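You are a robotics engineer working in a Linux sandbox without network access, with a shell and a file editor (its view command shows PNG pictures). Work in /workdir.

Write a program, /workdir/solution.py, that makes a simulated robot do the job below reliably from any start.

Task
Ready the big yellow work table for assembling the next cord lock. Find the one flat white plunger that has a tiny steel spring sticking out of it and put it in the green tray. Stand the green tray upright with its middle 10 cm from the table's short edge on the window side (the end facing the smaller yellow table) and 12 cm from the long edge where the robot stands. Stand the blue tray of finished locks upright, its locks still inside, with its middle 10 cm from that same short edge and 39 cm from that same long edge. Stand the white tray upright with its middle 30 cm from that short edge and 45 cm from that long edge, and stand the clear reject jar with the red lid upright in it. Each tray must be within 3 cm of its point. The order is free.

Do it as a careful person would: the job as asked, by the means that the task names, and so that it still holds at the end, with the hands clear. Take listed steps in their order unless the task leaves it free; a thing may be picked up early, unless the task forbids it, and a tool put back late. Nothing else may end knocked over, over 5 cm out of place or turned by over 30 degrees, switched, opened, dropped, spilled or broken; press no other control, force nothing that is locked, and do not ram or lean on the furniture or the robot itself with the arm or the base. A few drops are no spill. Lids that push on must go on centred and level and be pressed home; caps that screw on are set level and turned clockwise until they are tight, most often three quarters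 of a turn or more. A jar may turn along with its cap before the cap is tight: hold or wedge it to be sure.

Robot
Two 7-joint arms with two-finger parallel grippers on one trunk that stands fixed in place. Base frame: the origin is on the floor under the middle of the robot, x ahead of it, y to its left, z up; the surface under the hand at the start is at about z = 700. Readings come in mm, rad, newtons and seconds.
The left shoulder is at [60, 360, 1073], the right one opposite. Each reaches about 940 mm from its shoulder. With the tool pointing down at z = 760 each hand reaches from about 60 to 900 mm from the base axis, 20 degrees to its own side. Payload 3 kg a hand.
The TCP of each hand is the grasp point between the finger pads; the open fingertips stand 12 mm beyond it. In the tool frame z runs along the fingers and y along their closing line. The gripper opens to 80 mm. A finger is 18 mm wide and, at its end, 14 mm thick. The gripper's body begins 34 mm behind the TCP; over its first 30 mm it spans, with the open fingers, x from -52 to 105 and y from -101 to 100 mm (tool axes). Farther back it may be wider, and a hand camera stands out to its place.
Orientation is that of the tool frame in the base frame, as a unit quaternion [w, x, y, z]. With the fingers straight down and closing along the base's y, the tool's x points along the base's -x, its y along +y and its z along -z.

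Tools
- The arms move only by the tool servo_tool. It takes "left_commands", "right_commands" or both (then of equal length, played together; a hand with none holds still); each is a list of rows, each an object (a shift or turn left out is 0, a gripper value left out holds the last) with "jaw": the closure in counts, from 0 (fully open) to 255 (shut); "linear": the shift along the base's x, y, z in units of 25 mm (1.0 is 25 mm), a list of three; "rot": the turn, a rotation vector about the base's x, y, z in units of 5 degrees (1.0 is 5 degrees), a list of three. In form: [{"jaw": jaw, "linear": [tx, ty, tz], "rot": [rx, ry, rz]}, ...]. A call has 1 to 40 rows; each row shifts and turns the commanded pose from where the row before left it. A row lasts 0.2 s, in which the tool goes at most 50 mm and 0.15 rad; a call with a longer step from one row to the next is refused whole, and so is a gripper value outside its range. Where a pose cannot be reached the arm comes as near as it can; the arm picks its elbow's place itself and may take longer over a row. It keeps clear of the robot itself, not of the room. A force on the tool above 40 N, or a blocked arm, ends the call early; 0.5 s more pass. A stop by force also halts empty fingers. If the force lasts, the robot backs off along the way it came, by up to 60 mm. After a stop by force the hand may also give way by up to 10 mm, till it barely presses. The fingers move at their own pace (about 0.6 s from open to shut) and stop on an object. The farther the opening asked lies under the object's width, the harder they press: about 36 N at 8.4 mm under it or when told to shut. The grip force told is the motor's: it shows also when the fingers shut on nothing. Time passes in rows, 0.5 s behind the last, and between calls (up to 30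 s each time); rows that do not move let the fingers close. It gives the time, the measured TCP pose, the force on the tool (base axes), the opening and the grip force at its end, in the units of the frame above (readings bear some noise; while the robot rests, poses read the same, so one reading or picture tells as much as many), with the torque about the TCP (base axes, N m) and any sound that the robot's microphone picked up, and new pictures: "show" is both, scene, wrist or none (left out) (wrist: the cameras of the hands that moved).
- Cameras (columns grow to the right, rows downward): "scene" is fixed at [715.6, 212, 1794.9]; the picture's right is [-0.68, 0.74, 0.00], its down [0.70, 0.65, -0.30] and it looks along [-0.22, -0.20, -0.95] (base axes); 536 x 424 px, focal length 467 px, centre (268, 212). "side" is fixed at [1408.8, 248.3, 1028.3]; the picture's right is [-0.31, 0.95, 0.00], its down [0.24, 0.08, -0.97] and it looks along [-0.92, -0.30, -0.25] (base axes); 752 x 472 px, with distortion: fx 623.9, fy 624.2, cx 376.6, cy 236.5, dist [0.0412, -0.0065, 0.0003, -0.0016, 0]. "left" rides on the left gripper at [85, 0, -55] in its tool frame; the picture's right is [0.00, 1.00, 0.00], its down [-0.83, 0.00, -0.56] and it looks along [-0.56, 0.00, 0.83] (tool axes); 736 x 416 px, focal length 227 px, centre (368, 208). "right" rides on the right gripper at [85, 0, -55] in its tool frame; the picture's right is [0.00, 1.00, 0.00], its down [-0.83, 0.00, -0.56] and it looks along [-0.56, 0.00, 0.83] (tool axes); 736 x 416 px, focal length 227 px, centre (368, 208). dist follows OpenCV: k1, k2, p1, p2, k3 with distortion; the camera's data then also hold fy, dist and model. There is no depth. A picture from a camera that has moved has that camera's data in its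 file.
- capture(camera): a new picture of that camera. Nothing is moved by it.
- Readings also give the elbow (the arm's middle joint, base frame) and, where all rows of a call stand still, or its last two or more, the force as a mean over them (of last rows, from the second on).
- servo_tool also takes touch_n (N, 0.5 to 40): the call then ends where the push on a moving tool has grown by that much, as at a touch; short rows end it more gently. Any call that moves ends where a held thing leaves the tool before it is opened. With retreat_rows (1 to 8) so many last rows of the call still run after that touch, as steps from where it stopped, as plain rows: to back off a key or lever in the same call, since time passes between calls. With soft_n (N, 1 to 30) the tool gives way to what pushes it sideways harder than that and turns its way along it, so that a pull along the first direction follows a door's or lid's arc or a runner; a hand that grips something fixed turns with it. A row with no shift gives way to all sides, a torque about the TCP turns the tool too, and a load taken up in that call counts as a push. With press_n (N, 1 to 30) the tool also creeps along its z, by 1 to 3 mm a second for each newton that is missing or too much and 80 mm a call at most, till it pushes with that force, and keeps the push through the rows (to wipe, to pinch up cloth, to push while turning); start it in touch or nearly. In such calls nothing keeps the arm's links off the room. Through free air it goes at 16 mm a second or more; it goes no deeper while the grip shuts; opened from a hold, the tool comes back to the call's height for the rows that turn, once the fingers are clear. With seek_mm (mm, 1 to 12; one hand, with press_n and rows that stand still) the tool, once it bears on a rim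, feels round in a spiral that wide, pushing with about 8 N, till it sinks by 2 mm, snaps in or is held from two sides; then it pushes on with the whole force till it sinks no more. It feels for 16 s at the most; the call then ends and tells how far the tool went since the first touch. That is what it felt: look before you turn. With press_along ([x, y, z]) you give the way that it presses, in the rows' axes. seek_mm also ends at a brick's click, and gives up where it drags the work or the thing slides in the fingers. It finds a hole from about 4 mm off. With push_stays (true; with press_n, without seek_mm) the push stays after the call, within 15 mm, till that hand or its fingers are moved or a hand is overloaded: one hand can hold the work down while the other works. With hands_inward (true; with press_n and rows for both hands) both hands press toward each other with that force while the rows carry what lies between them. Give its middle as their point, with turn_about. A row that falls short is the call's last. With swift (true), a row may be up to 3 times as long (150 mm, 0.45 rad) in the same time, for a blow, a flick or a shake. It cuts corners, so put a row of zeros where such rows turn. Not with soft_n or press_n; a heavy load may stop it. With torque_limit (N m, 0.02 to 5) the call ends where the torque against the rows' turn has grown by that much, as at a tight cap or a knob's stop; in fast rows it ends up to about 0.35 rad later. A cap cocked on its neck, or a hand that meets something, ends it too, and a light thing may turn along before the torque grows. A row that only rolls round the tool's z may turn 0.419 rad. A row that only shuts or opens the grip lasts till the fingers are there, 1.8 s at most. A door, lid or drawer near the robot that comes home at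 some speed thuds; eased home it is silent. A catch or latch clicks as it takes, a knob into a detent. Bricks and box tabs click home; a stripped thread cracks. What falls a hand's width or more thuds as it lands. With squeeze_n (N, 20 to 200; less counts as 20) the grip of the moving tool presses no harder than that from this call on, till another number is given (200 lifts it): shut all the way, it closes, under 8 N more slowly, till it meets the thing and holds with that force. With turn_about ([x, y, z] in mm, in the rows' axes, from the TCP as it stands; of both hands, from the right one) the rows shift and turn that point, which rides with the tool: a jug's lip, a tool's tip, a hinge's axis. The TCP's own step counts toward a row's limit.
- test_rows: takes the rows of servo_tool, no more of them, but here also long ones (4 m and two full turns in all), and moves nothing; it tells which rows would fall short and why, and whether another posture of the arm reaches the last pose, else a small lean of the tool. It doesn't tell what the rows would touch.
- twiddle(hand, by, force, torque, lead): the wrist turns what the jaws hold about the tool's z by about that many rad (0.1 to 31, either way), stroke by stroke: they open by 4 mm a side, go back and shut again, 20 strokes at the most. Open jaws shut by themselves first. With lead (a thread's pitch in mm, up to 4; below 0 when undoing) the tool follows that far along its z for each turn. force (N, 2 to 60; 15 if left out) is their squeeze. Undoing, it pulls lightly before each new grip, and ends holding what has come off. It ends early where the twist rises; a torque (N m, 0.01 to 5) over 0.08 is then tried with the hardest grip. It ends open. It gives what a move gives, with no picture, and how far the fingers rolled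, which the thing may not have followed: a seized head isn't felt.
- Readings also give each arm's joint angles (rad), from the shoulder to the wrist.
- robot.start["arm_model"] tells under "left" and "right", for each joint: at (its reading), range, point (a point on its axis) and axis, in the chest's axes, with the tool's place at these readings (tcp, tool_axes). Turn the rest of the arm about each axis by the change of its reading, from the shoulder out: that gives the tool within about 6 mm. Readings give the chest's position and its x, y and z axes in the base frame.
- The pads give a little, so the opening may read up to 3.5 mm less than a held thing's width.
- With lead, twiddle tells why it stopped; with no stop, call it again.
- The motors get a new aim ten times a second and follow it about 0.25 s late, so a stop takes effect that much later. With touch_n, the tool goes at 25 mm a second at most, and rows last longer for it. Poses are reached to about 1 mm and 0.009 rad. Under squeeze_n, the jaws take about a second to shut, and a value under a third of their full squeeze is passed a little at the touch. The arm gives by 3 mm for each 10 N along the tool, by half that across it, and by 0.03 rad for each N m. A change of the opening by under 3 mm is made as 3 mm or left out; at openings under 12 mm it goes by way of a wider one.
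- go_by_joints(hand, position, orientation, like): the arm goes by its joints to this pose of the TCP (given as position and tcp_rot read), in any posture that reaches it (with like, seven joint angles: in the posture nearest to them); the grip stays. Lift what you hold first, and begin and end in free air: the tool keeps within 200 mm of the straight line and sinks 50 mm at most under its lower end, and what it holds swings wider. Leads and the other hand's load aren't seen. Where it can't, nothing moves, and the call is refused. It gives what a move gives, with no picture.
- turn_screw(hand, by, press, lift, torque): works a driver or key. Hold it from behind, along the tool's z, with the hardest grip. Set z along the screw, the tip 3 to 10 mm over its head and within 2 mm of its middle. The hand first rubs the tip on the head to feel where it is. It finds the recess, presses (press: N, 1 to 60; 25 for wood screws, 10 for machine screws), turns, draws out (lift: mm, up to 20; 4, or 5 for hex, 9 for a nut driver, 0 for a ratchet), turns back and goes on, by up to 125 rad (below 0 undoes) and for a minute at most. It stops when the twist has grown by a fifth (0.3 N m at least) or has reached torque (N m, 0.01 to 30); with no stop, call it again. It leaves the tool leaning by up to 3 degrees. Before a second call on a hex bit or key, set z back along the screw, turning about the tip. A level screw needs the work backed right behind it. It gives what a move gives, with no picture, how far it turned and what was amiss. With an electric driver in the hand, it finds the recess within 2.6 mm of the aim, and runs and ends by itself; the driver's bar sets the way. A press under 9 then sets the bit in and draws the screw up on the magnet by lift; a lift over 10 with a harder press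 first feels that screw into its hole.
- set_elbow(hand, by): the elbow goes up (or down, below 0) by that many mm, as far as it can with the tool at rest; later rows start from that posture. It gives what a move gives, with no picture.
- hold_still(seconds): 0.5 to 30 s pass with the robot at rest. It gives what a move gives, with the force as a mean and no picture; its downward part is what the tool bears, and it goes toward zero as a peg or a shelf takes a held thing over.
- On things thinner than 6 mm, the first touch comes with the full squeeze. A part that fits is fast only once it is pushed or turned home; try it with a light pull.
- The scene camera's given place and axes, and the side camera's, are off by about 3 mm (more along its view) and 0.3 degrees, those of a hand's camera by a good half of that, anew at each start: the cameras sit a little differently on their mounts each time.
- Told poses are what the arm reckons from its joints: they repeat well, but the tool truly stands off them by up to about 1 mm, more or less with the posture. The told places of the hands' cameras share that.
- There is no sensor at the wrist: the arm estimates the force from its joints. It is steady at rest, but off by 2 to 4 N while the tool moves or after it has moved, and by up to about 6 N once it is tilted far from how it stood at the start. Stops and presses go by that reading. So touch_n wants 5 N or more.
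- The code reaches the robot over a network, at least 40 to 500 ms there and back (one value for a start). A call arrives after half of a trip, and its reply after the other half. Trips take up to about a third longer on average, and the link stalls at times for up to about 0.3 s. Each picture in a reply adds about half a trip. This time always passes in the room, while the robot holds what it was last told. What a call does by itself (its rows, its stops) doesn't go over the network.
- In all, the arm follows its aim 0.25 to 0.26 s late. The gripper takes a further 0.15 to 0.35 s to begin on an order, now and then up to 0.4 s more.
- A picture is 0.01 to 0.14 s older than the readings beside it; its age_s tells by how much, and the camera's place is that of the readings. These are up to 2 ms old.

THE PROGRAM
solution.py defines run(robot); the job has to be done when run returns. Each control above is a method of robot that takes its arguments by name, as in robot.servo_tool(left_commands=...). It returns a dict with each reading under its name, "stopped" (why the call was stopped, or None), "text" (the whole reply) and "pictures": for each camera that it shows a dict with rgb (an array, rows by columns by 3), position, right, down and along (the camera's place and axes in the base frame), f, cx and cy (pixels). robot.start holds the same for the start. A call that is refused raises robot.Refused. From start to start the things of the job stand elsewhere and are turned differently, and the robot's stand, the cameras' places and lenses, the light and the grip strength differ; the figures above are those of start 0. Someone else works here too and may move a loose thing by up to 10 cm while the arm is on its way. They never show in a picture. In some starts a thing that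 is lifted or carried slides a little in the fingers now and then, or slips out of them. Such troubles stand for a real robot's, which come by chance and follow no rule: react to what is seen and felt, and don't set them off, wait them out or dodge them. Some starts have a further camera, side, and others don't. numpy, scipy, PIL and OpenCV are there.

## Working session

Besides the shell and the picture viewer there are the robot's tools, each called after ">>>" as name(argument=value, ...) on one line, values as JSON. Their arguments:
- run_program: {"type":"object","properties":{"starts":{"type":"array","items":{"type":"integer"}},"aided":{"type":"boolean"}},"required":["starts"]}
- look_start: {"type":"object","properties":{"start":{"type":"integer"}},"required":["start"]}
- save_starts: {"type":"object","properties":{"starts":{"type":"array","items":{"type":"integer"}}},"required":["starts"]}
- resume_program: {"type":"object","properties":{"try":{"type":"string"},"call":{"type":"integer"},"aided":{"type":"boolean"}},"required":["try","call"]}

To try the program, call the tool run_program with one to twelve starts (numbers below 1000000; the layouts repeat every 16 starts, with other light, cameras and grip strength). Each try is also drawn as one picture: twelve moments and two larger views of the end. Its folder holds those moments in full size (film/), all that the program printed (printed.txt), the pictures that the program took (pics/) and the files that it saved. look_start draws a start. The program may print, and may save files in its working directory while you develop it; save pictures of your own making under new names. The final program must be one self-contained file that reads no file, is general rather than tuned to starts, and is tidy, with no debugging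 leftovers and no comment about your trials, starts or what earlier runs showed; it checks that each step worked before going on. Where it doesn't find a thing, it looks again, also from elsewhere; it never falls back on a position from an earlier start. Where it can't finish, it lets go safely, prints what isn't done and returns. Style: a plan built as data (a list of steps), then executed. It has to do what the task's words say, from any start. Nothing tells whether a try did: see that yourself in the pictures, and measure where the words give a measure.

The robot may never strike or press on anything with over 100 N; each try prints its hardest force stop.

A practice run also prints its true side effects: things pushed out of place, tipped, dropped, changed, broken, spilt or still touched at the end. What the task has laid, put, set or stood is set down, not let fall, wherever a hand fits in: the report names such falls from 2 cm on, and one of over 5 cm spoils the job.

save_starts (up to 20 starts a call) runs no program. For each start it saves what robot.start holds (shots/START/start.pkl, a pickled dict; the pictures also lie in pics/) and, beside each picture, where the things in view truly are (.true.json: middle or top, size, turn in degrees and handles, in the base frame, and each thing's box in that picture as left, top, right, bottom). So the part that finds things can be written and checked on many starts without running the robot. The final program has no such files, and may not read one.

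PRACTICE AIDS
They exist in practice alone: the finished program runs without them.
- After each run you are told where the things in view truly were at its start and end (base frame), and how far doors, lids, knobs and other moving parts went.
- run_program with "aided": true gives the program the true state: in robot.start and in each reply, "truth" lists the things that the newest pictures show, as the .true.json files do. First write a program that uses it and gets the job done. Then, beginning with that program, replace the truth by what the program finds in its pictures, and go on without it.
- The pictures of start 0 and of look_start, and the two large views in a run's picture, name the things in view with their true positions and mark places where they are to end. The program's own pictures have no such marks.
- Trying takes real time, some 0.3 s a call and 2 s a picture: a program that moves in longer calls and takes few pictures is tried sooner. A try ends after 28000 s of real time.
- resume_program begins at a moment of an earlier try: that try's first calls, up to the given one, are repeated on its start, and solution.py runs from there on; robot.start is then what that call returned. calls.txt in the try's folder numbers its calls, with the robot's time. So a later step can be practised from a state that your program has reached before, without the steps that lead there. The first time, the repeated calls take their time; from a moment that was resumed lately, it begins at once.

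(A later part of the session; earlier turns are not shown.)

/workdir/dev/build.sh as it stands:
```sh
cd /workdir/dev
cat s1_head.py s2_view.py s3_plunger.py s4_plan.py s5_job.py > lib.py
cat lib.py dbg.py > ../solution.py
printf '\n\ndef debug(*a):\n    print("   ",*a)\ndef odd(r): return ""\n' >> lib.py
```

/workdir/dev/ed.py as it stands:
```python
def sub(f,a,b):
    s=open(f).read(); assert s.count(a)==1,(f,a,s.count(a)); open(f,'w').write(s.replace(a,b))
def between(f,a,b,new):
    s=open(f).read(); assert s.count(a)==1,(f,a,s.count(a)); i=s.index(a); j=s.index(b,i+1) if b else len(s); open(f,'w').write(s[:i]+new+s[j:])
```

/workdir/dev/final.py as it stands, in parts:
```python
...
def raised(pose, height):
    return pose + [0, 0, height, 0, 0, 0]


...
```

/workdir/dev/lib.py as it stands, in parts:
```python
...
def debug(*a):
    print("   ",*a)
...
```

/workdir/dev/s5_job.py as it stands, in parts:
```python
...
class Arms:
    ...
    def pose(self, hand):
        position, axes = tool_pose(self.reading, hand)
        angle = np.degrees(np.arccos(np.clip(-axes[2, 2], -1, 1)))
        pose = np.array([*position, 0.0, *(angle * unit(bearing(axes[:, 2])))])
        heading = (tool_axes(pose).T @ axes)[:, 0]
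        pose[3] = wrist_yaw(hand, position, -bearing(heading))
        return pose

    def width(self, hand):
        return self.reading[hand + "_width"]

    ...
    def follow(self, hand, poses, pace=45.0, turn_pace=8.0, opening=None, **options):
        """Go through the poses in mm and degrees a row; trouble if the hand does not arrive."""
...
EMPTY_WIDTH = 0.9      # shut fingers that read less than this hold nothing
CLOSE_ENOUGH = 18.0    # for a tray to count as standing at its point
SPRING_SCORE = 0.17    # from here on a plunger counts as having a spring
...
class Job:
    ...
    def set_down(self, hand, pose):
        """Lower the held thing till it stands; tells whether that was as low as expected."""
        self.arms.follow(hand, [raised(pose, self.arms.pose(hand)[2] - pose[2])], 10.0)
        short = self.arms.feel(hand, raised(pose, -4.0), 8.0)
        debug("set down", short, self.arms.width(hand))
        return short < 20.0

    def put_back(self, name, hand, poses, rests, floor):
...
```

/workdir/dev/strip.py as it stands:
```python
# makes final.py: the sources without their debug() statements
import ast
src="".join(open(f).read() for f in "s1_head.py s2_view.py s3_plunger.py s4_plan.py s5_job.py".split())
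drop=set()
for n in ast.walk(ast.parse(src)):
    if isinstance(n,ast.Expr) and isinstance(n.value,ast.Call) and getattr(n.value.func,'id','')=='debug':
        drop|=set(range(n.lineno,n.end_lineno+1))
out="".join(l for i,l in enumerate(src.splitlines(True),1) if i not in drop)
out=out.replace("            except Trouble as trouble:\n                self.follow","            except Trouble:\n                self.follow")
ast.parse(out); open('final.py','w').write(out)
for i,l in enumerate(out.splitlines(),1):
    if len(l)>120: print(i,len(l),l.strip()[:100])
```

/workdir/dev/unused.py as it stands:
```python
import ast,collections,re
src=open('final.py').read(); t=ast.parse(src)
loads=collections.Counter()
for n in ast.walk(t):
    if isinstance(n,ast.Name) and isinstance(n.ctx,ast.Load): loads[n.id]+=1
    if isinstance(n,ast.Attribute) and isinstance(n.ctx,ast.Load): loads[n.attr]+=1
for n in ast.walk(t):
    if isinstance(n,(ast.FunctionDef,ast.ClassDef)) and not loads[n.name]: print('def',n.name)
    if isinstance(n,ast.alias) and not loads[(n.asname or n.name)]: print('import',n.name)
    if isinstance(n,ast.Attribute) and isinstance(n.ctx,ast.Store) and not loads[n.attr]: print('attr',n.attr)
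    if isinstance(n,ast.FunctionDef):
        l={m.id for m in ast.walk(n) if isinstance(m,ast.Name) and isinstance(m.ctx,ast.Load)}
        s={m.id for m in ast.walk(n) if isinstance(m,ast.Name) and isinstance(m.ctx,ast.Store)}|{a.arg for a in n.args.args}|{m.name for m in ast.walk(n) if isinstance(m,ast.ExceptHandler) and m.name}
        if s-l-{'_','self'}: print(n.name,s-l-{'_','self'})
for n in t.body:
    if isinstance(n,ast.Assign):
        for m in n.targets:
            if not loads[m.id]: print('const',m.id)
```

```bash
cd /workdir/dev; cat s4_plan.py
```

```text
# ---------------------------------------------------------------------------- the arms' reach
# A hand's pose is [x, y, z, yaw, lean x, lean y]. The camera faces along the yaw and the fingers
# close across it; the lean is the way and the angle by which they point off straight down.

YAW_MIDDLE = {"left": -45.0, "right": 45.0}   # middle of the last joint's range, from the arm's bearing
PARKED = {"left": np.array([330.0, 380, 1100, -15, 0, 0]), "right": np.array([330.0, -380, 1100, 15, 0, 0])}
OVER_TABLE = {"left": np.array([560.0, 230, 1100, 0, 0, 0]), "right": np.array([560.0, -230, 1100, 0, 0, 0])}
FREE_Z = TABLE_Z + 190.0                      # above this a hand clears all that it passes


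def tool_axes(poses):
    flat = np.reshape(poses, (-1, 6))
    lean = Rotation.from_rotvec(np.radians(flat[:, [5, 4, 3]]) * [1, -1, 0])
    yaw = Rotation.from_rotvec(np.radians(flat[:, 3:4]) * UP)
    return ((lean * yaw).as_matrix() * [-1, 1, -1]).reshape(np.shape(poses)[:-1] + (3, 3))


def arm_bearing(hand, xy):
    return np.degrees(np.arctan2(xy[..., 1] - SHOULDER[hand][1], xy[..., 0] - SHOULDER[hand][0]))


def wrist_yaw(hand, xy, yaw):
    """The same heading, counted so that it lies in the last joint's range."""
    middle = arm_bearing(hand, xy) + YAW_MIDDLE[hand]
    return middle + wrap(yaw - middle)


def wrist_span(hand, poses):
    """Distance from shoulder to wrist, and the angle of the wrist joint with the elbow up."""
    upper_arm, forearm = 326.6, 392.8
    along = tool_axes(poses)[..., 2]
    to_flange = poses[..., :3] - 207 * along - SHOULDER[hand]
    axial = np.sum(to_flange * along, -1)
    radial = np.linalg.norm(to_flange - axial[..., None] * along, axis=-1) - 88
    span = np.hypot(axial, radial)
    corner = np.arccos(np.clip((forearm ** 2 + span ** 2 - upper_arm ** 2) / (2 * forearm * span), -1, 1))
    return span, 77.9 - np.degrees(np.arctan2(axial, radial) + corner)


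def reach_margin(hand, poses):
    """How far poses stay from the arm's limits, about in mm; below zero they are out of reach."""
    span, wrist = wrist_span(hand, poses)
    twist = np.abs(poses[..., 3] - arm_bearing(hand, poses) - YAW_MIDDLE[hand])
    return np.min([714 - span, span - 218, 3 * (wrist + 30), 2 * (154 - twist)], axis=0)


def elbow_up(hand, pose):
    """Rough joint angles for a pose, with the elbow straight above the line from shoulder to wrist."""
    outward, mirror = arm_bearing(hand, pose), 1 if hand == "right" else -1
    return np.radians([mirror * outward, 20, 0, 115, 0, 45, mirror * (outward - pose[3])]).tolist()


def along_tool(pose, distance):
    return pose + np.append(distance * tool_axes(pose)[:, 2], np.zeros(3))


def raised(pose, height):
    return pose + [0, 0, height, 0, 0, 0]


def swing(hand, start, end):
    """Poses from one pose to another by way of free air, in an arc round the shoulder."""
    if np.linalg.norm(end[:2] - start[:2]) < 20 and np.abs(end[3:] - start[3:]).max() < 15:
        return end[None]
    corners = np.array([start, raised(start, max(FREE_Z - start[2], 0)), raised(end, max(FREE_Z - end[2], 0)), end])
    corners[:, :2] = np.column_stack([np.linalg.norm(corners[:, :2] - SHOULDER[hand][:2], axis=1),
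                                      arm_bearing(hand, corners)])
    poses = np.vstack([np.linspace(corners[k], corners[k + 1], n + 1)[1:] for k, n in enumerate((2, 6, 2))])
    outward = unit(poses[:, 1]).T
    poses[:, :2] = SHOULDER[hand][:2] + poses[:, :1] * outward
    for _ in range(30):
        span = wrist_span(hand, poses[:-1])[0]
        poses[:-1, :2] += 5.0 * ((span < 226) * 1.0 - (span > 716))[:, None] * outward[:-1]
    return poses


def looking_poses(hands, xy, height):
    """(hand, pose) pairs that show a point of the table from a camera this high, steep ones first.

    For a far point the hand turns round, which brings its camera farther out.
    """
    facing = [(0, ahead, np.clip(np.degrees(np.arctan(ahead)) - 22, 0, 30)) for ahead in np.arange(0.22, 1.5, 0.08)]
    stances = facing[:4] + [(180, 0.0, 20), (180, 0.2, 30)] + facing[4:]
    for (turn, ahead, lean), hand in itertools.product(stances, hands):
        outward = arm_bearing(hand, xy)
        pose = np.array([*(xy - ahead * height * unit(outward)), TABLE_Z + height,
                         wrist_yaw(hand, xy, outward + turn), *(lean * unit(outward))])
        pose[:3] -= tool_axes(pose) @ CAMERA_IN_TOOL
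        if reach_margin(hand, pose) > 5:
            yield hand, pose


# ---------------------------------------------------------------------------- grasps and routes

MAP = Grid((-200, -1100), (1400, 1100), 5.0)
HEIGHT_OF = {"small parts": 25.0, "red": 45.0, "purple": 105.0}   # of what is not part of the job
HAND_BODY = np.vstack([at_height(Grid((-35, -105), (35, 105), 10).xy.reshape(-1, 2), -34.0),
                       at_height(Grid((-52, -30), (108, 30), 10).xy.reshape(-1, 2), -45.0)])

# How far back the hand stops for a last look, and how far a thing's middle keeps from the table's edge.
HOVER = {"plunger": 55.0, "jar": 85.0, "green tray": 75.0, "blue tray": 75.0, "white tray": 75.0}
EDGE_ROOM = {"plunger": 35.0, "jar": 55.0, "green tray": 80.0, "blue tray": 85.0, "white tray": 75.0}
CLEARANCE = {"plunger": 8.0, "jar": 17.0}   # over what a thing is carried across; the jar may slide a little
EASY_REACH = {"plunger": 765.0, "green tray": 820.0, "blue tray": 820.0, "white tray": 820.0}   # from a shoulder

# A hold says how the hand stands to the thing's middle, with offset and lean in the hand's heading.
Hold = namedtuple("Hold", "hand offset z lean opening")
Grasp = namedtuple("Grasp", "hold yaw cost")
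# A route has the hand's poses, at which of them the thing could be set down, and the space it sweeps.
Route = namedtuple("Route", "grasp poses rests swept arrives cost")
# A goal is reached within `slack` of `xy`, best with the hand's yaw at `yaw` plus whole `period`s.
Goal = namedtuple("Goal", "xy slack yaw period into")


def clutter_heights(views, table):
    """Heights over the table of whatever the views show besides bare table top."""
    wood, count = share(views, "table", at_height(MAP.xy, TABLE_Z + 6))
    on_table = table.inset(MAP.xy) > 8
    covered = ((wood < 0.5) & (count > 0) & on_table).astype(np.uint8)
    heights = HEIGHT_OF["small parts"] * cv2.morphologyEx(covered, cv2.MORPH_OPEN, np.ones((2, 2), np.uint8))
    for colour, level in (("red", 42.0), ("purple", 72.0)):
        labels, number = ndimage.label((share(views, colour, at_height(MAP.xy, TABLE_Z + level))[0] > 0.5) & on_table)
        for label in range(1, number + 1):
            cells = np.argwhere(labels == label)[:, ::-1].astype(np.int32)
            if len(cells) > 40:
                solid = cv2.fillConvexPoly(np.zeros(MAP.shape, np.uint8), cv2.convexHull(cells), 1)
                heights = np.maximum(heights, HEIGHT_OF[colour] * cv2.dilate(solid, disc(level / 35)))
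    return heights


def footprint(name, place, points):
    """Signed distance of plane points from a thing's outline."""
    size = SHAPES[name][:3] if name in SHAPES else (18, 26, 6)
    return box_distance(turned(points - place.xy, -place.yaw), *size) - JAR_BULGE * (name == "jar")


def hand_poses(hold, xy, yaw, lift=0.0):
    """The hand's poses with the held thing's middle at xy."""
    xy = np.asarray(xy, float)
    rest = np.broadcast_to([hold.z + lift, yaw, *turned(hold.lean, yaw)], xy.shape[:-1] + (4,))
    return np.concatenate([xy + turned(hold.offset, yaw), rest], -1)


def hand_points(hold):
    """The hand's underside about the thing's middle, in the hand's heading, as heights over the table."""
    tips = [(x, side * (hold.opening / 2 + y), z) for x in (-9, 0, 9) for side in (-1, 1)
            for y, z in ((0, 12), (7, 12), (14, 12), (24, -12))]
    pose = hand_poses(hold, (0, 0), 0)
    return pose[:3] - TABLE_Z * UP + np.vstack([HAND_BODY, tips]) @ tool_axes(pose).T


def lift_needed(heights, points, xy, yaw):
    """How far a body of points must rise at each xy to clear the heights; below zero it is clear."""
    i, j = MAP.index(xy)
    di, dj = np.rint(turned(points[:, :2], yaw) / MAP.cell).astype(int).T
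    under = heights.take((i * MAP.shape[1] + j)[..., None] + di * MAP.shape[1] + dj, mode="clip")
    return np.where(under > 0, under - points[:, 2].astype(np.float32), -50).max(-1)


def tray_grasps(name, place):
    """One finger inside a wall and one outside, leaning as the wall does."""
    shape, depth = SHAPES[name], 6.0
    for hand in HANDS:
        for wall in range(4):
            to_wall = shape[wall % 2] / 2 - TRAY_LIP - 1.5 - depth * np.tan(np.radians(TRAY_DRAFT))
            for side in (-1, 1):
                for pitch, shift in ((0, 0), (15, -20), (-22, 20)):
                    hold = Hold(hand, (shift, -side * to_wall), TABLE_Z + shape.height - depth,
                                (pitch, side * TRAY_DRAFT), 28.0)
                    yaw = wrist_yaw(hand, place.xy, place.yaw + 90 * wall + 90 * side)
                    yield Grasp(hold, yaw, 30.0 * abs(pitch) + 60.0 * (wall % 2 == 0))


def jar_grasps(place, raised_by):
    """Across the body below the lid, as low as the hand's palm allows."""
    lid = SHAPES["jar"]
    for hand in HANDS:
        for pitch in (0, 10, -10):
            cos, sin = unit(abs(pitch))
            z = TABLE_Z + raised_by + lid.height - (30 - lid.corner * sin) / cos
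            for yaw in range(0, 360, 15):
                yield Grasp(Hold(hand, (0, 0), z, (pitch, 0), 80.0), wrist_yaw(hand, place.xy, yaw), 30.0 * abs(pitch))


def plunger_grasps(place, view, table):
    """End to end, with the fingers where the view shows the least in their way."""
    patch = Grid.about((0, 0), 32, 0.5).xy
    points = at_height(place.xy + turned(patch, place.yaw), TABLE_Z + PLUNGER_HEIGHT)
    others = (view.sample(view.colour["table"], points) < 0.5) & view.sees(points)
    others &= (table.inset(points[..., :2]) > 8) & (np.abs(patch[..., 0]) > 11.5)

    def crowding(option):
        opening, shift = option
        under = (np.abs(patch[..., 0]) < opening / 2 + 16) & (np.abs(patch[..., 1] - 1 - shift) < 11)
        return 0.25 * np.sum(others & under) + 3 * abs(shift) + 4 * (30 - opening)

    opening, shift = min(((o, s) for o in (30, 27, 24) for s in (0, -2, 2, -4, 4)), key=crowding)
    for hand in HANDS:
        for side in (-1, 1):
            for pitch in (0, 10, -10, 20, -20, -30):
                cos, sin = unit(pitch)
                pinch = 12 * sin - np.sign(pitch) * (9 * cos - cos / max(abs(sin), 1 / 9))
                hold = Hold(hand, (side * (1 + shift) - pinch, 0), TABLE_Z + 12 * cos + 9 * abs(sin) + 1,
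                            (pitch, 0), opening)
                yield Grasp(hold, wrist_yaw(hand, place.xy, place.yaw + 90 * side), 50.0 * abs(pitch))


class Router:
    """Finds low ways over the table for one held thing, in steps of place and of the hand's yaw.

    It is given three maps of heights: of what stays, of what could be set aside, and of the tray
    that receives the thing.
    """

    STEP, TURN = 15.0, 15.0
    LOWEST = 12.0     # a thing is carried this high over bare table
    DETOUR = 2500.0   # what stopping short of the goal is worth, in mm of free way
    TOKEN = 17.0      # setting a thing aside is worth as much as lifting over this height

    def __init__(self, name, place, goal, table, maps, resting_cost):
        self.name, self.place, self.goal, self.table = name, place, goal, table
        self.clearance = CLEARANCE.get(name, 10.0)
        self.fixed, loose, receiver = (cv2.dilate(heights.astype(np.float32), disc(2)) for heights in maps)
        self.solid = np.max([self.fixed, receiver, loose], axis=0)
        self.yielding = np.max([self.fixed, receiver, np.minimum(loose, self.TOKEN + 10 - self.clearance)], axis=0)
        low = np.array([150.0, -800.0])
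        self.grid = Grid(low + (goal.xy - low) % self.STEP, (1050, 800), self.STEP)
        self.yaws = wrap(goal.yaw, self.TURN) + np.arange(-300, 301, self.TURN)
        self.resting_cost = resting_cost(self.grid.xy)
        self.fields = {}

    def routes(self, grasps):
        """Routes for those grasps that fit, cheapest first; dear grasps are worked out only when needed."""
        found = []
        for grasp in sorted(filter(self._fits, grasps), key=lambda grasp: grasp.cost):
            while found and found[0].cost < 2 * grasp.cost:
                yield found.pop(0)
            route = self._route(grasp)
            if route:
                found = sorted(found + [route], key=lambda route: route.cost)
        yield from found

    def _fits(self, grasp):
        """Whether the arm reaches the grasp and the hand has room; only the plunger is taken from among small parts."""
        pose = hand_poses(grasp.hold, self.place.xy, grasp.yaw)
        points = hand_points(grasp.hold)
        heights = self.solid * (self.solid > HEIGHT_OF["small parts"]) if self.name == "plunger" else self.solid
        return (reach_margin(grasp.hold.hand, np.array([pose, along_tool(pose, -HOVER[self.name])])).min() > 0
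                and points[:, 2].min() > 0 and lift_needed(heights, points, self.place.xy, grasp.yaw) < -1)

    def _load(self, grasp):
        """The underside of hand and thing together."""
        patch = Grid.about((0, 0), 90, 10.0).xy.reshape(-1, 2)
        own = Place(np.zeros(2), self.place.yaw - grasp.yaw, 0)
        return np.vstack([at_height(patch[footprint(self.name, own, patch) < 6], 0.0), hand_points(grasp.hold)])

    def _field(self, grasp):
        """For every node, the cost of the best way on to a resting place and the next node on it."""
        hold, load, grid, goal = grasp.hold, self._load(grasp), self.grid, self.goal
        shape = self.yaws.shape + grid.shape
        toll, finish = np.full(shape, np.inf), np.full(shape, np.inf)
        inset = self.table.inset(grid.xy)
        off_goal = np.linalg.norm(grid.xy - goal.xy, axis=-1)
        overhang = np.maximum(EDGE_ROOM[self.name] - inset, 0)
        for k, yaw in enumerate(self.yaws):
            margin = np.minimum(*(reach_margin(hold.hand, hand_poses(hold, grid.xy, yaw, lift)) for lift in (0, 50)))
            open_ = (margin > 0) & (inset > 0)
            if not open_.any():
                continue
            lift = np.full(grid.shape, -50.0)
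            lift[open_] = lift_needed(self.yielding, load, grid.xy[open_], yaw)
            above = np.maximum(lift + self.clearance - self.LOWEST, 0)
            strain = np.maximum(25 - margin, 0)
            cost = 1 + (above / 10) ** 2 + ndimage.gaussian_filter(above, 1.4) / 5 + strain / 10 + overhang / 6
            toll[k][open_] = cost[open_]

            askew = 6 * abs(wrap(yaw - goal.yaw, goal.period)) + 10 * strain
            roomy = open_ & ndimage.binary_erosion(lift < -2) & (overhang == 0)
            roomy[roomy] = lift_needed(self.solid, load, grid.xy[roomy], yaw) < -2
            finish[k][roomy] = (self.DETOUR + self.resting_cost + askew)[roomy]
            there = open_ & (off_goal <= goal.slack)
            there[there] = lift_needed(self.fixed, load, grid.xy[there], yaw) < -2
            finish[k][there] = (1 + 40 * off_goal + askew)[there]

        nodes = np.arange(toll.size).reshape(shape)
        ends = np.isfinite(finish)
        links = [(nodes[ends], np.full(ends.sum(), toll.size), finish[ends])]
        for move in ((1, 0, 0), (0, 1, 0), (0, 0, 1), (0, 1, 1), (0, 1, -1)):
            here = tuple(slice(max(-m, 0), n - max(m, 0)) for m, n in zip(move, shape))
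            there = tuple(slice(max(m, 0), n - max(-m, 0)) for m, n in zip(move, shape))
            cost = (toll[here] + toll[there]) / 2 * self.STEP * np.linalg.norm(move)
            links.append(tuple(part[np.isfinite(cost)] for part in (nodes[here], nodes[there], cost)))
        first, second, cost = map(np.concatenate, zip(*links))
        graph = coo_matrix((cost, (first, second)), shape=(toll.size + 1,) * 2).tocsr()
        remaining, onward = dijkstra(graph, directed=False, indices=toll.size, return_predecessors=True)
        return remaining[:-1].reshape(shape), onward

    def _route(self, grasp):
        hold = grasp.hold
        if hold not in self.fields:
            self.fields[hold] = self._field(grasp)
        remaining, onward = self.fields[hold]
        start = np.array([(grasp.yaw - self.yaws[0]) / self.TURN, *((self.place.xy - self.grid.low) / self.STEP)])
        around = np.floor(start).astype(int) + np.argwhere(np.ones((2, 2, 2)))
        node = min(np.ravel_multi_index(around.T, remaining.shape, mode="clip"), key=remaining.take)
        cost = remaining.take(node)
        if not np.isfinite(cost):
            return None
        path = [start]
        while node != remaining.size:
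            path.append(np.unravel_index(node, remaining.shape))
            node = onward[node]
        path = np.array(path, float)
        for _ in range(3):
            path[1:-1] = (path[:-2] + 2 * path[1:-1] + path[2:]) / 4
        yaws, places = self.yaws[0] + path[:, 0] * self.TURN, self.grid.low + path[:, 1:] * self.STEP

        load = self._load(grasp)
        needed = np.array([lift_needed(self.solid, load, xy, yaw) for xy, yaw in zip(places, yaws)])
        rests = (needed < -1) & (self.table.inset(places) > EDGE_ROOM[self.name] - 15)
        swept = np.vstack([at_height(xy + turned(load[:, :2], yaw), load[:, 2] + self.LOWEST)
                           for xy, yaw in zip(places, yaws)])
        lifts = ndimage.maximum_filter1d(np.maximum(needed + self.clearance, self.LOWEST), 3)
        steps = np.arange(len(lifts))
        lifts = np.max(lifts - 12.0 * np.abs(steps[:, None] - steps), axis=1)
        poses = np.array([hand_poses(hold, *state) for state in zip(places, yaws, lifts)])
        strain = max(25 - reach_margin(hold.hand, hand_poses(hold, self.place.xy, grasp.yaw)), 0)
        twist = abs(grasp.yaw - arm_bearing(hold.hand, self.place.xy))
        arrives = np.linalg.norm(places[-1] - self.goal.xy) <= self.goal.slack + 1e-6
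        return Route(grasp, poses, rests, swept, arrives, cost + grasp.cost + 10 * strain + 0.5 * twist)


def arm_points(hand, pose):
    """The underside of wrist and forearm, which come low when the hand leans far out."""
    along = tool_axes(pose)[:, 2]
    flange = pose[:3] - 207 * along
    aside = np.cross(along, np.cross(SHOULDER[hand] - flange, along))
    wrist = flange + 88 * aside / np.linalg.norm(aside)
    palm = pose[:3] + at_height(Grid((-40, -100), (40, 100), 20).xy.reshape(-1, 2), -85.0) @ tool_axes(pose).T
    spine = np.vstack([np.linspace(pose[:3] - 130 * along, flange, 3), np.linspace(wrist, SHOULDER[hand], 15)[:8]])
    ring = Grid.about((0, 0), 100, 20.0).xy.reshape(-1, 2)
    ring = ring[np.linalg.norm(ring, axis=1) <= 100]
    belly = at_height(ring, -65 * np.sqrt(1 - np.sum(ring ** 2, axis=1) / 110 ** 2))
    return np.vstack([palm, (spine[:, None] + belly).reshape(-1, 3)]) - TABLE_Z * UP


def fingertip_hold(name, place, hand, yaw, tilt, side, way):
    """One tip of the open hand on the plunger's top, or behind a tray's rim on the side toward `way`; or None."""
    lean = (-tilt, -2.0 * side)
    axes = tool_axes(np.array([0, 0, 0, 0, *lean]))
    tip = axes @ [-9.0, 47.0 * side, 12.0]
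    if name == "plunger":
        return Hold(hand, tuple(-tip[:2]), TABLE_Z + PLUNGER_HEIGHT - tip[2], lean, 80.0)
    depth = 10.0
    finger = np.array([(x, y, z) for x in (-9, 9) for y in (40, 57) for z in range(12, -25, -4)])
    fingers = [(finger * [1, sign, 1]) @ axes.T - tip for sign in (side, -side)]
    inner, outer = (turned(points[points[:, 2] < depth + 4, :2], yaw) for points in fingers)
    for distance in np.arange(70.0, 0.0, -2.0):
        spot = place.xy + distance * unit(way)
        if footprint(name, place, spot + inner).max() < -8 and footprint(name, place, spot + outer).min() > 5:
            offset = distance * unit(way - yaw) - tip[:2]
            return Hold(hand, tuple(offset), TABLE_Z + SHAPES[name].height - depth - tip[2], lean, 80.0)
    return None


def drag_routes(name, place, table, fixed, loose):
    """Straight ways to draw a far thing nearer, cheapest first: one fingertip gets farther than a grasp."""
    hand = min(HANDS, key=lambda hand: np.linalg.norm(place.xy - SHOULDER[hand][:2]))
    outward = arm_bearing(hand, place.xy)
    fixed = np.where(fixed > HEIGHT_OF["small parts"], fixed, 0.75 * fixed)   # the palm may pass close over these
    fixed, loose = (cv2.dilate(heights.astype(np.float32), disc(1)) for heights in (fixed, loose))
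    patch = Grid.about((0, 0), 100, 5.0).xy.reshape(-1, 2)
    thing = at_height(patch[footprint(name, place, place.xy + patch) < (3 if name == "plunger" else 12)], 0.0)
    routes = []
    options = itertools.product((25, 33, 40, 50), (0, -18, 18, -35, 35), (-1, 1), range(-60, 61, 10))
    for tilt, askew, side, veer in options:
        yaw, way = wrist_yaw(hand, place.xy, outward + 180 + askew), outward + 180 + veer
        hold = fingertip_hold(name, place, hand, yaw, tilt, side, way)
        places = place.xy + np.arange(0, 131, 10.0)[:, None] * unit(way)
        poses = hold and hand_poses(hold, places, yaw)
        if not hold or reach_margin(hand, poses[0]) < -2:
            continue
        fingers = hand_points(hold)
        load = np.vstack([thing, at_height(turned(fingers[:, :2], yaw), fingers[:, 2]),
                          arm_points(hand, poses[0]) - at_height(place.xy, 0.0)])
        free = (lift_needed(fixed, load, places, 0.0) < 0) & (reach_margin(hand, poses) >= -2)
        free &= table.inset(places) > min(table.inset(place.xy), EDGE_ROOM[name]) - 1
        too_far = np.maximum(np.linalg.norm(places - SHOULDER[hand][:2], axis=1) - EASY_REACH[name], 0)
        hindered = np.maximum.accumulate(lift_needed(loose, load, places, 0.0) >= 0)
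        cost = np.where(np.minimum.accumulate(free) & (too_far < too_far[0] - 20),
                        20 * too_far + 1500 * hindered + np.linalg.norm(places - place.xy, axis=1), np.inf)
        last = np.argmin(cost)
        if np.isfinite(cost[last]):
            swept = (at_height(places[:last + 1], 0.0)[:, None] + load).reshape(-1, 3)
            strain = max(8 - reach_margin(hand, poses[0]), 0)
            routes.append(Route(Grasp(hold, yaw, 0.0), poses[[0, last]], None, swept, False,
                                cost[last] + 10 * tilt + 2 * abs(askew) + 3 * abs(veer) + 40 * strain))
    return sorted(routes, key=lambda route: route.cost)
```

```bash
cd /workdir/dev; PYTHONPATH=. python3 - <<'E'
from ed import *
sub('s5_job.py','''        """Lower the held thing till it stands; tells whether that was as low as expected."""''',
'''        """Lower the held thing till it stands, and ease off; tells whether that was as low as expected."""''')
sub('s5_job.py','''        debug("set down", short, self.arms.width(hand))
''','''        debug("set down", short, self.arms.width(hand))
        self.arms.follow(hand, [raised(self.arms.pose(hand), EASE_OFF)])
''')
sub('s5_job.py','''CLOSE_ENOUGH = 18.0 ''','''EASE_OFF = 2.5         # fingers that open while they push down would drag a light thing along
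CLOSE_ENOUGH = 18.0 ''')
E
sh build.sh; python3 strip.py; python3 unused.py; cp final.py ../solution.py; diff good_v6_final.py final.py; grep -n "debug\|open(\|truth" ../solution.py; wc ../solution.py
```

```text
def run
def __init__
def __init__
def __init__
def __init__
def __init__
def __init__
963a964
> EASE_OFF = 2.5         # fingers that open while they push down would drag a light thing along
1212c1213
<         """Lower the held thing till it stands; tells whether that was as low as expected."""
---
>         """Lower the held thing till it stands, and ease off; tells whether that was as low as expected."""
1214a1216
>         self.arms.follow(hand, [raised(self.arms.pose(hand), EASE_OFF)])
 1426  8502 71702 ../solution.py
```

>>> run_program(starts=[200028,200016,200017,200018,200019,200020,200021,200022])

```text
start 200028: the program ran to its end; ended at 417 s after 205 calls; force stops 0; side effects: none; picture: runs/034_start200028/film.png
truly, at the start (base frame, mm): cord lock plunger with a spring on it middle [376.0, 142.0, 702.0], turned -20.0 degrees; pass tray top [607.0, -28.0, 704.0], turned -90.0 degrees; green parts tray middle [607.0, -28.0, 717.0], turned -90.0 degrees; assembly spot top [310.0, 150.0, 700.0], turned -90.0 degrees; blue parts tray middle [603.0, -289.0, 717.0], turned 3.0 degrees; yellow work table top [650.0, -70.0, 700.0], turned -90.0 degrees; white parts tray middle [788.0, -57.0, 715.0], turned 39.0 degrees; reject jar middle [635.0, -156.0, 744.0], turned 72.0 degrees; reject tray top [788.0, -57.0, 704.0], turned 39.0 degrees; jar lid middle [635.0, -156.0, 784.0], turned 72.0 degrees; cord lock button middle [559.0, -268.0, 708.0], slid to -0.0 (shut 0.0, open 3.0); finished cord lock middle [565.0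, -266.0, 708.0], turned 101.0 degrees; finished cord lock middle [565.0, -308.0, 708.0], turned -72.0 degrees; cord lock button middle [571.0, -306.0, 708.0], slid to -0.0 (shut 0.0, open 3.0); cord lock button middle [601.0, -260.0, 708.0], slid to -0.0 (shut 0.0, open 3.0); finished cord lock middle [603.0, -266.0, 708.0], turned 18.0 degrees
truly, at the end (base frame, mm): cord lock plunger with a spring on it middle [337.0, 225.0, 706.0], turned -120.0 degrees; pass tray top [337.0, 228.0, 704.0], turned -180.0 degrees; green parts tray middle [337.0, 228.0, 717.0], turned -180.0 degrees; assembly spot top [310.0, 150.0, 700.0], turned -90.0 degrees; blue parts tray middle [604.0, 228.0, 717.0], turned 90.0 degrees; yellow work table top [650.0, -70.0, 700.0], turned -90.0 degrees; white parts tray middle [667.0, 33.0, 715.0], turned 90.0 degrees; reject jar middle [671.0, 23.0, 748.0], turned 85.0 degrees; reject tray top [667.0, 33.0, 704.0], turned 90.0 degrees; finished cord lock middle [340.0, -355.0, 704.0], turned -90.0 degrees; cord lock button middle [346.0, -355.0, 704.0], slid to -0.0 (shut 0.0, open 3.0); finished cord lock middle [400.0, -370.0, 704.0], turned -6.0 degrees; cord lock button middle [401.0, -364.0, 704.0], slid to -0.0 (shut 0.0, open 3.0); finished cord lock middle [375.0, -310.0, 704.0], turned -72.0 degrees; finished cord lock middle [315.0, -295.0, 704.0], turned -74.0 degrees; cord lock button middle [321.0, -293.0, 704.0], slid to -0.0 (shut 0.0, open 3.0)
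truly, parts that move: cord lock button slides from 0 (shut) to 3 (open) mm: -0 at the start, -0 to -0 on the way, -0 at the end; kitchen scale tare button slides from 0 (shut) to 2 (open) mm: -0 at the start, -0 to -0 on the way, -0 at the end
plunger: it slipped out of the fingers
The table is ready.

start 200016: the program ran to its end; ended at 287 s after 158 calls; force stops 0; side effects: none; picture: runs/034_start200016/film.png
truly, at the start (base frame, mm): cord lock plunger with a spring on it middle [230.0, 166.0, 702.0], turned -65.0 degrees; pass tray top [672.0, 267.0, 704.0], turned -90.0 degrees; green parts tray middle [672.0, 267.0, 717.0], turned -90.0 degrees; assembly spot top [310.0, 200.0, 700.0], turned -90.0 degrees; blue parts tray middle [588.0, -210.0, 717.0], turned -170.0 degrees; yellow work table top [650.0, -20.0, 700.0], turned -90.0 degrees; white parts tray middle [884.0, -105.0, 715.0], turned -127.0 degrees; reject jar middle [745.0, -270.0, 744.0], turned 73.0 degrees; reject tray top [884.0, -105.0, 704.0], turned -127.0 degrees; cord lock housing middle [465.0, 154.0, 704.0], turned -40.0 degrees; cord lock housing middle [490.0, 140.0, 704.0], turned 72.0 degrees; cord lock housing middle [442.0, 150.0, 704.0], turned 149.0 degrees; cord lock housing middle [505.0, 135.0, 704.0], turned 75.0 degrees; cord lock housing middle [488.0, 118.0, 711.0], turned 71.0 degrees; cord lock housing middle [467.0, 128.0, 704.0], turned -148.0 degrees; cord lock plunger middle [524.0, 124.0, 702.0], turned 4.0 degrees
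truly, at the end (base frame, mm): cord lock plunger with a spring on it middle [341.0, 285.0, 706.0], turned -91.0 degrees; pass tray top [339.0, 285.0, 704.0], turned -90.0 degrees; green parts tray middle [339.0, 285.0, 717.0], turned -90.0 degrees; assembly spot top [310.0, 200.0, 700.0], turned -90.0 degrees; blue parts tray middle [610.0, 285.0, 717.0], turned -179.0 degrees; yellow work table top [650.0, -20.0, 700.0], turned -90.0 degrees; white parts tray middle [670.0, 83.0, 715.0], turned -91.0 degrees; reject jar middle [666.0, 84.0, 748.0], turned 74.0 degrees; reject tray top [670.0, 83.0, 704.0], turned -91.0 degrees; parts scoop middle [350.0, -460.0, 716.0], turned -75.0 degrees; finished cord lock middle [340.0, -305.0, 704.0], turned -90.0 degrees; finished cord lock middle [400.0, -320.0, 704.0], turned -6.0 degrees; marker pen middle [280.0, -500.0, 709.0], turned -82.0 degrees; finished cord lock middle [375.0, -260.0, 704.0], turned -72.0 degrees; finished cord lock middle [315.0, -245.0, 704.0], turned -74.0 degrees; finished cord lock middle [350.0, -200.0, 704.0], turned 57.0 degrees
truly, parts that move: cord lock button slides from 0 (shut) to 3 (open) mm: -0 at the start, -0 to -0 on the way, -0 at the end; kitchen scale tare button slides from 0 (shut) to 2 (open) mm: -0 at the start, -0 to -0 on the way, -0 at the end
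The table is ready.

start 200017: the program ran to its end; ended at 238 s after 154 calls; force stops 0; side effects: none; picture: runs/034_start200017/film.png
truly, at the start (base frame, mm): cord lock plunger with a spring on it middle [247.0, 16.0, 702.0], turned 39.0 degrees; pass tray top [655.0, 142.0, 704.0], turned -90.0 degrees; green parts tray middle [655.0, 142.0, 717.0], turned -90.0 degrees; assembly spot top [310.0, 150.0, 700.0], turned -90.0 degrees; blue parts tray middle [578.0, -145.0, 717.0], turned -73.0 degrees; yellow work table top [650.0, -70.0, 700.0], turned -90.0 degrees; white parts tray middle [814.0, -103.0, 715.0], turned 131.0 degrees; reject jar middle [640.0, -323.0, 744.0], turned -56.0 degrees; reject tray top [814.0, -103.0, 704.0], turned 131.0 degrees; jar lid middle [640.0, -323.0, 784.0], turned -56.0 degrees; cord lock housing middle [465.0, 104.0, 704.0], turned -40.0 degrees; finished cord lock middle [566.0, -187.0, 708.0], turned 108.0 degrees; cord lock button middle [560.0, -189.0, 708.0], slid to -0.0 (shut 0.0, open 3.0); finished cord lock middle [607.0, -177.0, 708.0], turned 61.0 degrees; cord lock button middle [602.0, -174.0, 708.0], slid to -0.0 (shut 0.0, open 3.0); cord lock housing middle [490.0, 90.0, 704.0], turned 72.0 degrees
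truly, at the end (base frame, mm): cord lock plunger with a spring on it middle [338.0, 229.0, 706.0], turned 88.0 degrees; pass tray top [338.0, 230.0, 704.0], turned -90.0 degrees; green parts tray middle [338.0, 230.0, 717.0], turned -90.0 degrees; assembly spot top [310.0, 150.0, 700.0], turned -90.0 degrees; blue parts tray middle [610.0, 228.0, 717.0], turned -90.0 degrees; yellow work table top [650.0, -70.0, 700.0], turned -90.0 degrees; white parts tray middle [675.0, 29.0, 715.0], turned -180.0 degrees; reject jar middle [676.0, 27.0, 748.0], turned -41.0 degrees; reject tray top [675.0, 29.0, 704.0], turned -180.0 degrees; finished cord lock middle [340.0, -355.0, 704.0], turned -90.0 degrees; cord lock button middle [346.0, -355.0, 704.0], slid to -0.0 (shut 0.0, open 3.0); finished cord lock middle [400.0, -370.0, 704.0], turned -6.0 degrees; cord lock button middle [401.0, -364.0, 704.0], slid to -0.0 (shut 0.0, open 3.0); finished cord lock middle [375.0, -310.0, 704.0], turned -72.0 degrees; finished cord lock middle [315.0, -295.0, 704.0], turned -74.0 degrees; cord lock button middle [321.0, -293.0, 704.0], slid to -0.0 (shut 0.0, open 3.0)
truly, parts that move: cord lock button slides from 0 (shut) to 3 (open) mm: -0 at the start, -0 to -0 on the way, -0 at the end; kitchen scale tare button slides from 0 (shut) to 2 (open) mm: -0 at the start, -0 to -0 on the way, -0 at the end
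The table is ready.

start 200018: the program ran to its end; ended at 366 s after 198 calls; force stops 0; side effects: none; picture: runs/034_start200018/film.png
truly, at the start (base frame, mm): cord lock plunger with a spring on it middle [248.0, 31.0, 702.0], turned -101.0 degrees; pass tray top [678.0, 143.0, 704.0], turned -90.0 degrees; green parts tray middle [678.0, 143.0, 717.0], turned -90.0 degrees; assembly spot top [310.0, 150.0, 700.0], turned -90.0 degrees; blue parts tray middle [578.0, -172.0, 717.0], turned 33.0 degrees; yellow work table top [650.0, -70.0, 700.0], turned -90.0 degrees; white parts tray middle [825.0, 26.0, 715.0], turned -25.0 degrees; reject jar middle [642.0, -329.0, 744.0], turned 94.0 degrees; reject tray top [825.0, 26.0, 704.0], turned -25.0 degrees; jar lid middle [642.0, -329.0, 784.0], turned 94.0 degrees; cord lock housing middle [505.0, 85.0, 704.0], turned 75.0 degrees; cord lock housing middle [490.0, 90.0, 704.0], turned 72.0 degrees; cord lock housing middle [465.0, 104.0, 704.0], turned -40.0 degrees; cord lock plunger middle [524.0, 74.0, 702.0], turned 4.0 degrees; cord lock housing middle [488.0, 68.0, 711.0], turned 71.0 degrees; finished cord lock middle [588.0, -189.0, 708.0], turned -40.0 degrees
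truly, at the end (base frame, mm): cord lock plunger with a spring on it middle [343.0, 233.0, 706.0], turned -75.0 degrees; pass tray top [339.0, 234.0, 704.0], turned -90.0 degrees; green parts tray middle [339.0, 234.0, 717.0], turned -90.0 degrees; assembly spot top [310.0, 150.0, 700.0], turned -90.0 degrees; blue parts tray middle [609.0, 236.0, 717.0], turned 90.0 degrees; yellow work table top [650.0, -70.0, 700.0], turned -90.0 degrees; white parts tray middle [669.0, 37.0, 715.0], turned 0.0 degrees; reject jar middle [668.0, 36.0, 748.0], turned 123.0 degrees; reject tray top [669.0, 37.0, 704.0], turned 0.0 degrees; finished cord lock middle [340.0, -355.0, 704.0], turned -90.0 degrees; cord lock button middle [346.0, -355.0, 704.0], slid to -0.0 (shut 0.0, open 3.0); finished cord lock middle [400.0, -370.0, 704.0], turned -6.0 degrees; cord lock button middle [401.0, -364.0, 704.0], slid to -0.0 (shut 0.0, open 3.0); finished cord lock middle [375.0, -310.0, 704.0], turned -72.0 degrees; finished cord lock middle [315.0, -295.0, 704.0], turned -74.0 degrees; cord lock button middle [321.0, -293.0, 704.0], slid to -0.0 (shut 0.0, open 3.0)
truly, parts that move: cord lock button slides from 0 (shut) to 3 (open) mm: -0 at the start, -0 to -0 on the way, -0 at the end; kitchen scale tare button slides from 0 (shut) to 2 (open) mm: -0 at the start, -0 to -0 on the way, -0 at the end
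plunger: it slipped out of the fingers
jar: it slid in the fingers
The table is ready.

start 200019: the program ran to its end; ended at 300 s after 181 calls; force stops 0; side effects: none; picture: runs/034_start200019/film.png
truly, at the start (base frame, mm): cord lock plunger with a spring on it middle [337.0, 266.0, 702.0], turned 27.0 degrees; pass tray top [721.0, 259.0, 704.0], turned -90.0 degrees; green parts tray middle [721.0, 259.0, 717.0], turned -90.0 degrees; assembly spot top [410.0, 150.0, 700.0], turned -90.0 degrees; blue parts tray middle [695.0, -204.0, 717.0], turned -171.0 degrees; yellow work table top [750.0, -70.0, 700.0], turned -90.0 degrees; white parts tray middle [913.0, -212.0, 715.0], turned -98.0 degrees; reject jar middle [778.0, -82.0, 744.0], turned -5.0 degrees; reject tray top [913.0, -212.0, 704.0], turned -98.0 degrees; cord lock housing middle [565.0, 104.0, 704.0], turned -40.0 degrees; finished cord lock middle [510.0, -265.0, 704.0], turned 145.0 degrees; cord lock housing middle [542.0, 100.0, 704.0], turned 149.0 degrees; cord lock button middle [506.0, -270.0, 704.0], slid to -0.0 (shut 0.0, open 3.0); cord lock plunger middle [508.0, 109.0, 702.0], turned 98.0 degrees; finished cord lock middle [655.0, -187.0, 708.0], turned 11.0 degrees; cord lock button middle [654.0, -180.0, 708.0], slid to -0.0 (shut 0.0, open 3.0)
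truly, at the end (base frame, mm): cord lock plunger with a spring on it middle [441.0, 232.0, 706.0], turned 90.0 degrees; pass tray top [438.0, 231.0, 704.0], turned -90.0 degrees; green parts tray middle [438.0, 231.0, 717.0], turned -90.0 degrees; assembly spot top [410.0, 150.0, 700.0], turned -90.0 degrees; blue parts tray middle [706.0, 231.0, 717.0], turned 180.0 degrees; yellow work table top [750.0, -70.0, 700.0], turned -90.0 degrees; white parts tray middle [769.0, 30.0, 715.0], turned -15.0 degrees; reject jar middle [771.0, 32.0, 748.0], turned 26.0 degrees; reject tray top [769.0, 30.0, 704.0], turned -15.0 degrees; finished cord lock middle [440.0, -355.0, 704.0], turned -90.0 degrees; finished cord lock middle [415.0, -295.0, 704.0], turned -74.0 degrees; parts scoop middle [450.0, -510.0, 716.0], turned -75.0 degrees; finished cord lock middle [475.0, -310.0, 704.0], turned -72.0 degrees; marker pen middle [380.0, -550.0, 709.0], turned -82.0 degrees; finished cord lock middle [500.0, -370.0, 704.0], turned -6.0 degrees; finished cord lock middle [450.0, -250.0, 704.0], turned 57.0 degrees
truly, parts that move: cord lock button slides from 0 (shut) to 3 (open) mm: -0 at the start, -0 to -0 on the way, -0 at the end; kitchen scale tare button slides from 0 (shut) to 2 (open) mm: -0 at the start, -0 to -0 on the way, -0 at the end
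The table is ready.

start 200020: the program ran to its end; ended at 302 s after 182 calls; force stops 0; side effects: none; picture: runs/034_start200020/film.png
truly, at the start (base frame, mm): cord lock plunger with a spring on it middle [241.0, 264.0, 702.0], turned 43.0 degrees; pass tray top [683.0, 138.0, 704.0], turned -90.0 degrees; green parts tray middle [683.0, 138.0, 717.0], turned -90.0 degrees; assembly spot top [310.0, 150.0, 700.0], turned -90.0 degrees; blue parts tray middle [510.0, -319.0, 717.0], turned -9.0 degrees; yellow work table top [650.0, -70.0, 700.0], turned -90.0 degrees; white parts tray middle [846.0, -72.0, 715.0], turned 40.0 degrees; reject jar middle [735.0, -260.0, 744.0], turned 133.0 degrees; reject tray top [846.0, -72.0, 704.0], turned 40.0 degrees; jar lid middle [735.0, -260.0, 784.0], turned 133.0 degrees; cord lock button middle [514.0, -290.0, 708.0], slid to -0.0 (shut 0.0, open 3.0); finished cord lock middle [551.0, -306.0, 708.0], turned 125.0 degrees; finished cord lock middle [515.0, -297.0, 708.0], turned 7.0 degrees; cord lock button middle [546.0, -310.0, 708.0], slid to -0.0 (shut 0.0, open 3.0); finished cord lock middle [477.0, -289.0, 708.0], turned 90.0 degrees; cord lock button middle [471.0, -289.0, 708.0], slid to -0.0 (shut 0.0, open 3.0)
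truly, at the end (base frame, mm): cord lock plunger with a spring on it middle [340.0, 233.0, 706.0], turned 90.0 degrees; pass tray top [340.0, 229.0, 704.0], turned -90.0 degrees; green parts tray middle [340.0, 229.0, 717.0], turned -90.0 degrees; assembly spot top [310.0, 150.0, 700.0], turned -90.0 degrees; blue parts tray middle [610.0, 230.0, 717.0], turned 90.0 degrees; yellow work table top [650.0, -70.0, 700.0], turned -90.0 degrees; white parts tray middle [670.0, 30.0, 715.0], turned 90.0 degrees; reject jar middle [673.0, 31.0, 748.0], turned 133.0 degrees; reject tray top [670.0, 30.0, 704.0], turned 90.0 degrees; finished cord lock middle [340.0, -355.0, 704.0], turned -90.0 degrees; finished cord lock middle [400.0, -370.0, 704.0], turned -6.0 degrees; finished cord lock middle [375.0, -310.0, 704.0], turned -72.0 degrees; finished cord lock middle [315.0, -295.0, 704.0], turned -74.0 degrees; cord lock button middle [321.0, -293.0, 704.0], slid to -0.0 (shut 0.0, open 3.0); parts scoop middle [350.0, -510.0, 716.0], turned -75.0 degrees; finished cord lock middle [350.0, -250.0, 704.0], turned 57.0 degrees
truly, parts that move: cord lock button slides from 0 (shut) to 3 (open) mm: -0 at the start, -0 to -0 on the way, -0 at the end; kitchen scale tare button slides from 0 (shut) to 2 (open) mm: -0 at the start, -0 to -0 on the way, -0 at the end
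plunger: it slipped out of the fingers
The table is ready.

start 200021: the program ran to its end; ended at 299 s after 177 calls; force stops 0; side effects: none; picture: runs/034_start200021/film.png
truly, at the start (base frame, mm): cord lock plunger with a spring on it middle [227.0, 34.0, 702.0], turned 47.0 degrees; pass tray top [681.0, 82.0, 704.0], turned -90.0 degrees; green parts tray middle [681.0, 82.0, 717.0], turned -90.0 degrees; assembly spot top [310.0, 150.0, 700.0], turned -90.0 degrees; blue parts tray middle [529.0, -333.0, 717.0], turned 11.0 degrees; yellow work table top [650.0, -70.0, 700.0], turned -90.0 degrees; white parts tray middle [737.0, -292.0, 715.0], turned 20.0 degrees; reject jar middle [580.0, -136.0, 744.0], turned 99.0 degrees; reject tray top [737.0, -292.0, 704.0], turned 20.0 degrees; jar lid middle [580.0, -136.0, 784.0], turned 99.0 degrees; finished cord lock middle [564.0, -307.0, 708.0], turned 145.0 degrees; cord lock button middle [560.0, -313.0, 708.0], slid to -0.0 (shut 0.0, open 3.0); cord lock button middle [523.0, -305.0, 708.0], slid to -0.0 (shut 0.0, open 3.0); finished cord lock middle [526.0, -311.0, 708.0], turned 26.0 degrees; finished cord lock middle [569.0, -349.0, 708.0], turned -168.0 degrees; cord lock button middle [571.0, -355.0, 708.0], slid to -0.0 (shut 0.0, open 3.0)
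truly, at the end (base frame, mm): cord lock plunger with a spring on it middle [335.0, 231.0, 706.0], turned 90.0 degrees; pass tray top [339.0, 230.0, 704.0], turned -90.0 degrees; green parts tray middle [339.0, 230.0, 717.0], turned -90.0 degrees; assembly spot top [310.0, 150.0, 700.0], turned -90.0 degrees; blue parts tray middle [609.0, 231.0, 717.0], turned 90.0 degrees; yellow work table top [650.0, -70.0, 700.0], turned -90.0 degrees; white parts tray middle [670.0, 30.0, 715.0], turned 0.0 degrees; reject jar middle [671.0, 30.0, 748.0], turned 99.0 degrees; reject tray top [670.0, 30.0, 704.0], turned 0.0 degrees; finished cord lock middle [340.0, -355.0, 704.0], turned -90.0 degrees; cord lock button middle [346.0, -355.0, 704.0], slid to -0.0 (shut 0.0, open 3.0); finished cord lock middle [400.0, -370.0, 704.0], turned -6.0 degrees; cord lock button middle [401.0, -364.0, 704.0], slid to -0.0 (shut 0.0, open 3.0); finished cord lock middle [375.0, -310.0, 704.0], turned -72.0 degrees; finished cord lock middle [315.0, -295.0, 704.0], turned -74.0 degrees; cord lock button middle [321.0, -293.0, 704.0], slid to -0.0 (shut 0.0, open 3.0)
truly, parts that move: cord lock button slides from 0 (shut) to 3 (open) mm: -0 at the start, -0 to -0 on the way, -0 at the end; kitchen scale tare button slides from 0 (shut) to 2 (open) mm: -0 at the start, -0 to -0 on the way, -0 at the end
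The table is ready.

start 200022: the program ran to its end; ended at 414 s after 229 calls; force stops 0; side effects: none; picture: runs/034_start200022/film.png
truly, at the start (base frame, mm): cord lock plunger with a spring on it middle [366.0, 145.0, 702.0], turned -13.0 degrees; pass tray top [729.0, -23.0, 704.0], turned -90.0 degrees; green parts tray middle [729.0, -23.0, 717.0], turned -90.0 degrees; assembly spot top [310.0, 150.0, 700.0], turned -90.0 degrees; blue parts tray middle [572.0, -312.0, 717.0], turned -62.0 degrees; yellow work table top [650.0, -70.0, 700.0], turned -90.0 degrees; white parts tray middle [894.0, -308.0, 715.0], turned 126.0 degrees; reject jar middle [630.0, -140.0, 744.0], turned -92.0 degrees; reject tray top [894.0, -308.0, 704.0], turned 126.0 degrees; cord lock button middle [563.0, -359.0, 708.0], slid to -0.0 (shut 0.0, open 3.0); finished cord lock middle [569.0, -355.0, 708.0], turned 120.0 degrees; cord lock button middle [559.0, -325.0, 708.0], slid to -0.0 (shut 0.0, open 3.0); finished cord lock middle [554.0, -321.0, 708.0], turned -135.0 degrees; cord lock button middle [601.0, -336.0, 708.0], slid to -0.0 (shut 0.0, open 3.0); cord lock button middle [543.0, -291.0, 708.0], slid to -0.0 (shut 0.0, open 3.0); finished cord lock middle [539.0, -286.0, 708.0], turned -136.0 degrees
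truly, at the end (base frame, mm): cord lock plunger with a spring on it middle [349.0, 233.0, 706.0], turned 133.0 degrees; pass tray top [345.0, 232.0, 704.0], turned 0.0 degrees; green parts tray middle [345.0, 232.0, 717.0], turned 0.0 degrees; assembly spot top [310.0, 150.0, 700.0], turned -90.0 degrees; blue parts tray middle [609.0, 231.0, 717.0], turned -90.0 degrees; yellow work table top [650.0, -70.0, 700.0], turned -90.0 degrees; white parts tray middle [672.0, 28.0, 715.0], turned 90.0 degrees; reject jar middle [671.0, 22.0, 748.0], turned -105.0 degrees; reject tray top [672.0, 28.0, 704.0], turned 90.0 degrees; finished cord lock middle [340.0, -355.0, 704.0], turned -90.0 degrees; cord lock button middle [346.0, -355.0, 704.0], slid to -0.0 (shut 0.0, open 3.0); finished cord lock middle [400.0, -370.0, 704.0], turned -6.0 degrees; finished cord lock middle [375.0, -310.0, 704.0], turned -72.0 degrees; finished cord lock middle [315.0, -295.0, 704.0], turned -74.0 degrees; parts scoop middle [350.0, -510.0, 716.0], turned -75.0 degrees; finished cord lock middle [350.0, -250.0, 704.0], turned 57.0 degrees
truly, parts that move: cord lock button slides from 0 (shut) to 3 (open) mm: -0 at the start, -0 to -0 on the way, -0 at the end; kitchen scale tare button slides from 0 (shut) to 2 (open) mm: -0 at the start, -0 to -0 on the way, -0 at the end
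plunger: it slipped out of the fingers
The table is ready.
```

```bash
cd /workdir; cp dev/final.py dev/good_v7_final.py; ls runs/034_start200028 runs/034_start200028/film
```

```text
runs/034_start200028:
calls.txt
film
film.png
pics
printed.txt
solution.py

runs/034_start200028/film:
00_0s.png
01_31s.png
02_60s.png
03_83s.png
04_115s.png
05_139s.png
06_178s.png
07_207s.png
08_256s.png
09_324s.png
10_370s.png
11_417s.png
```

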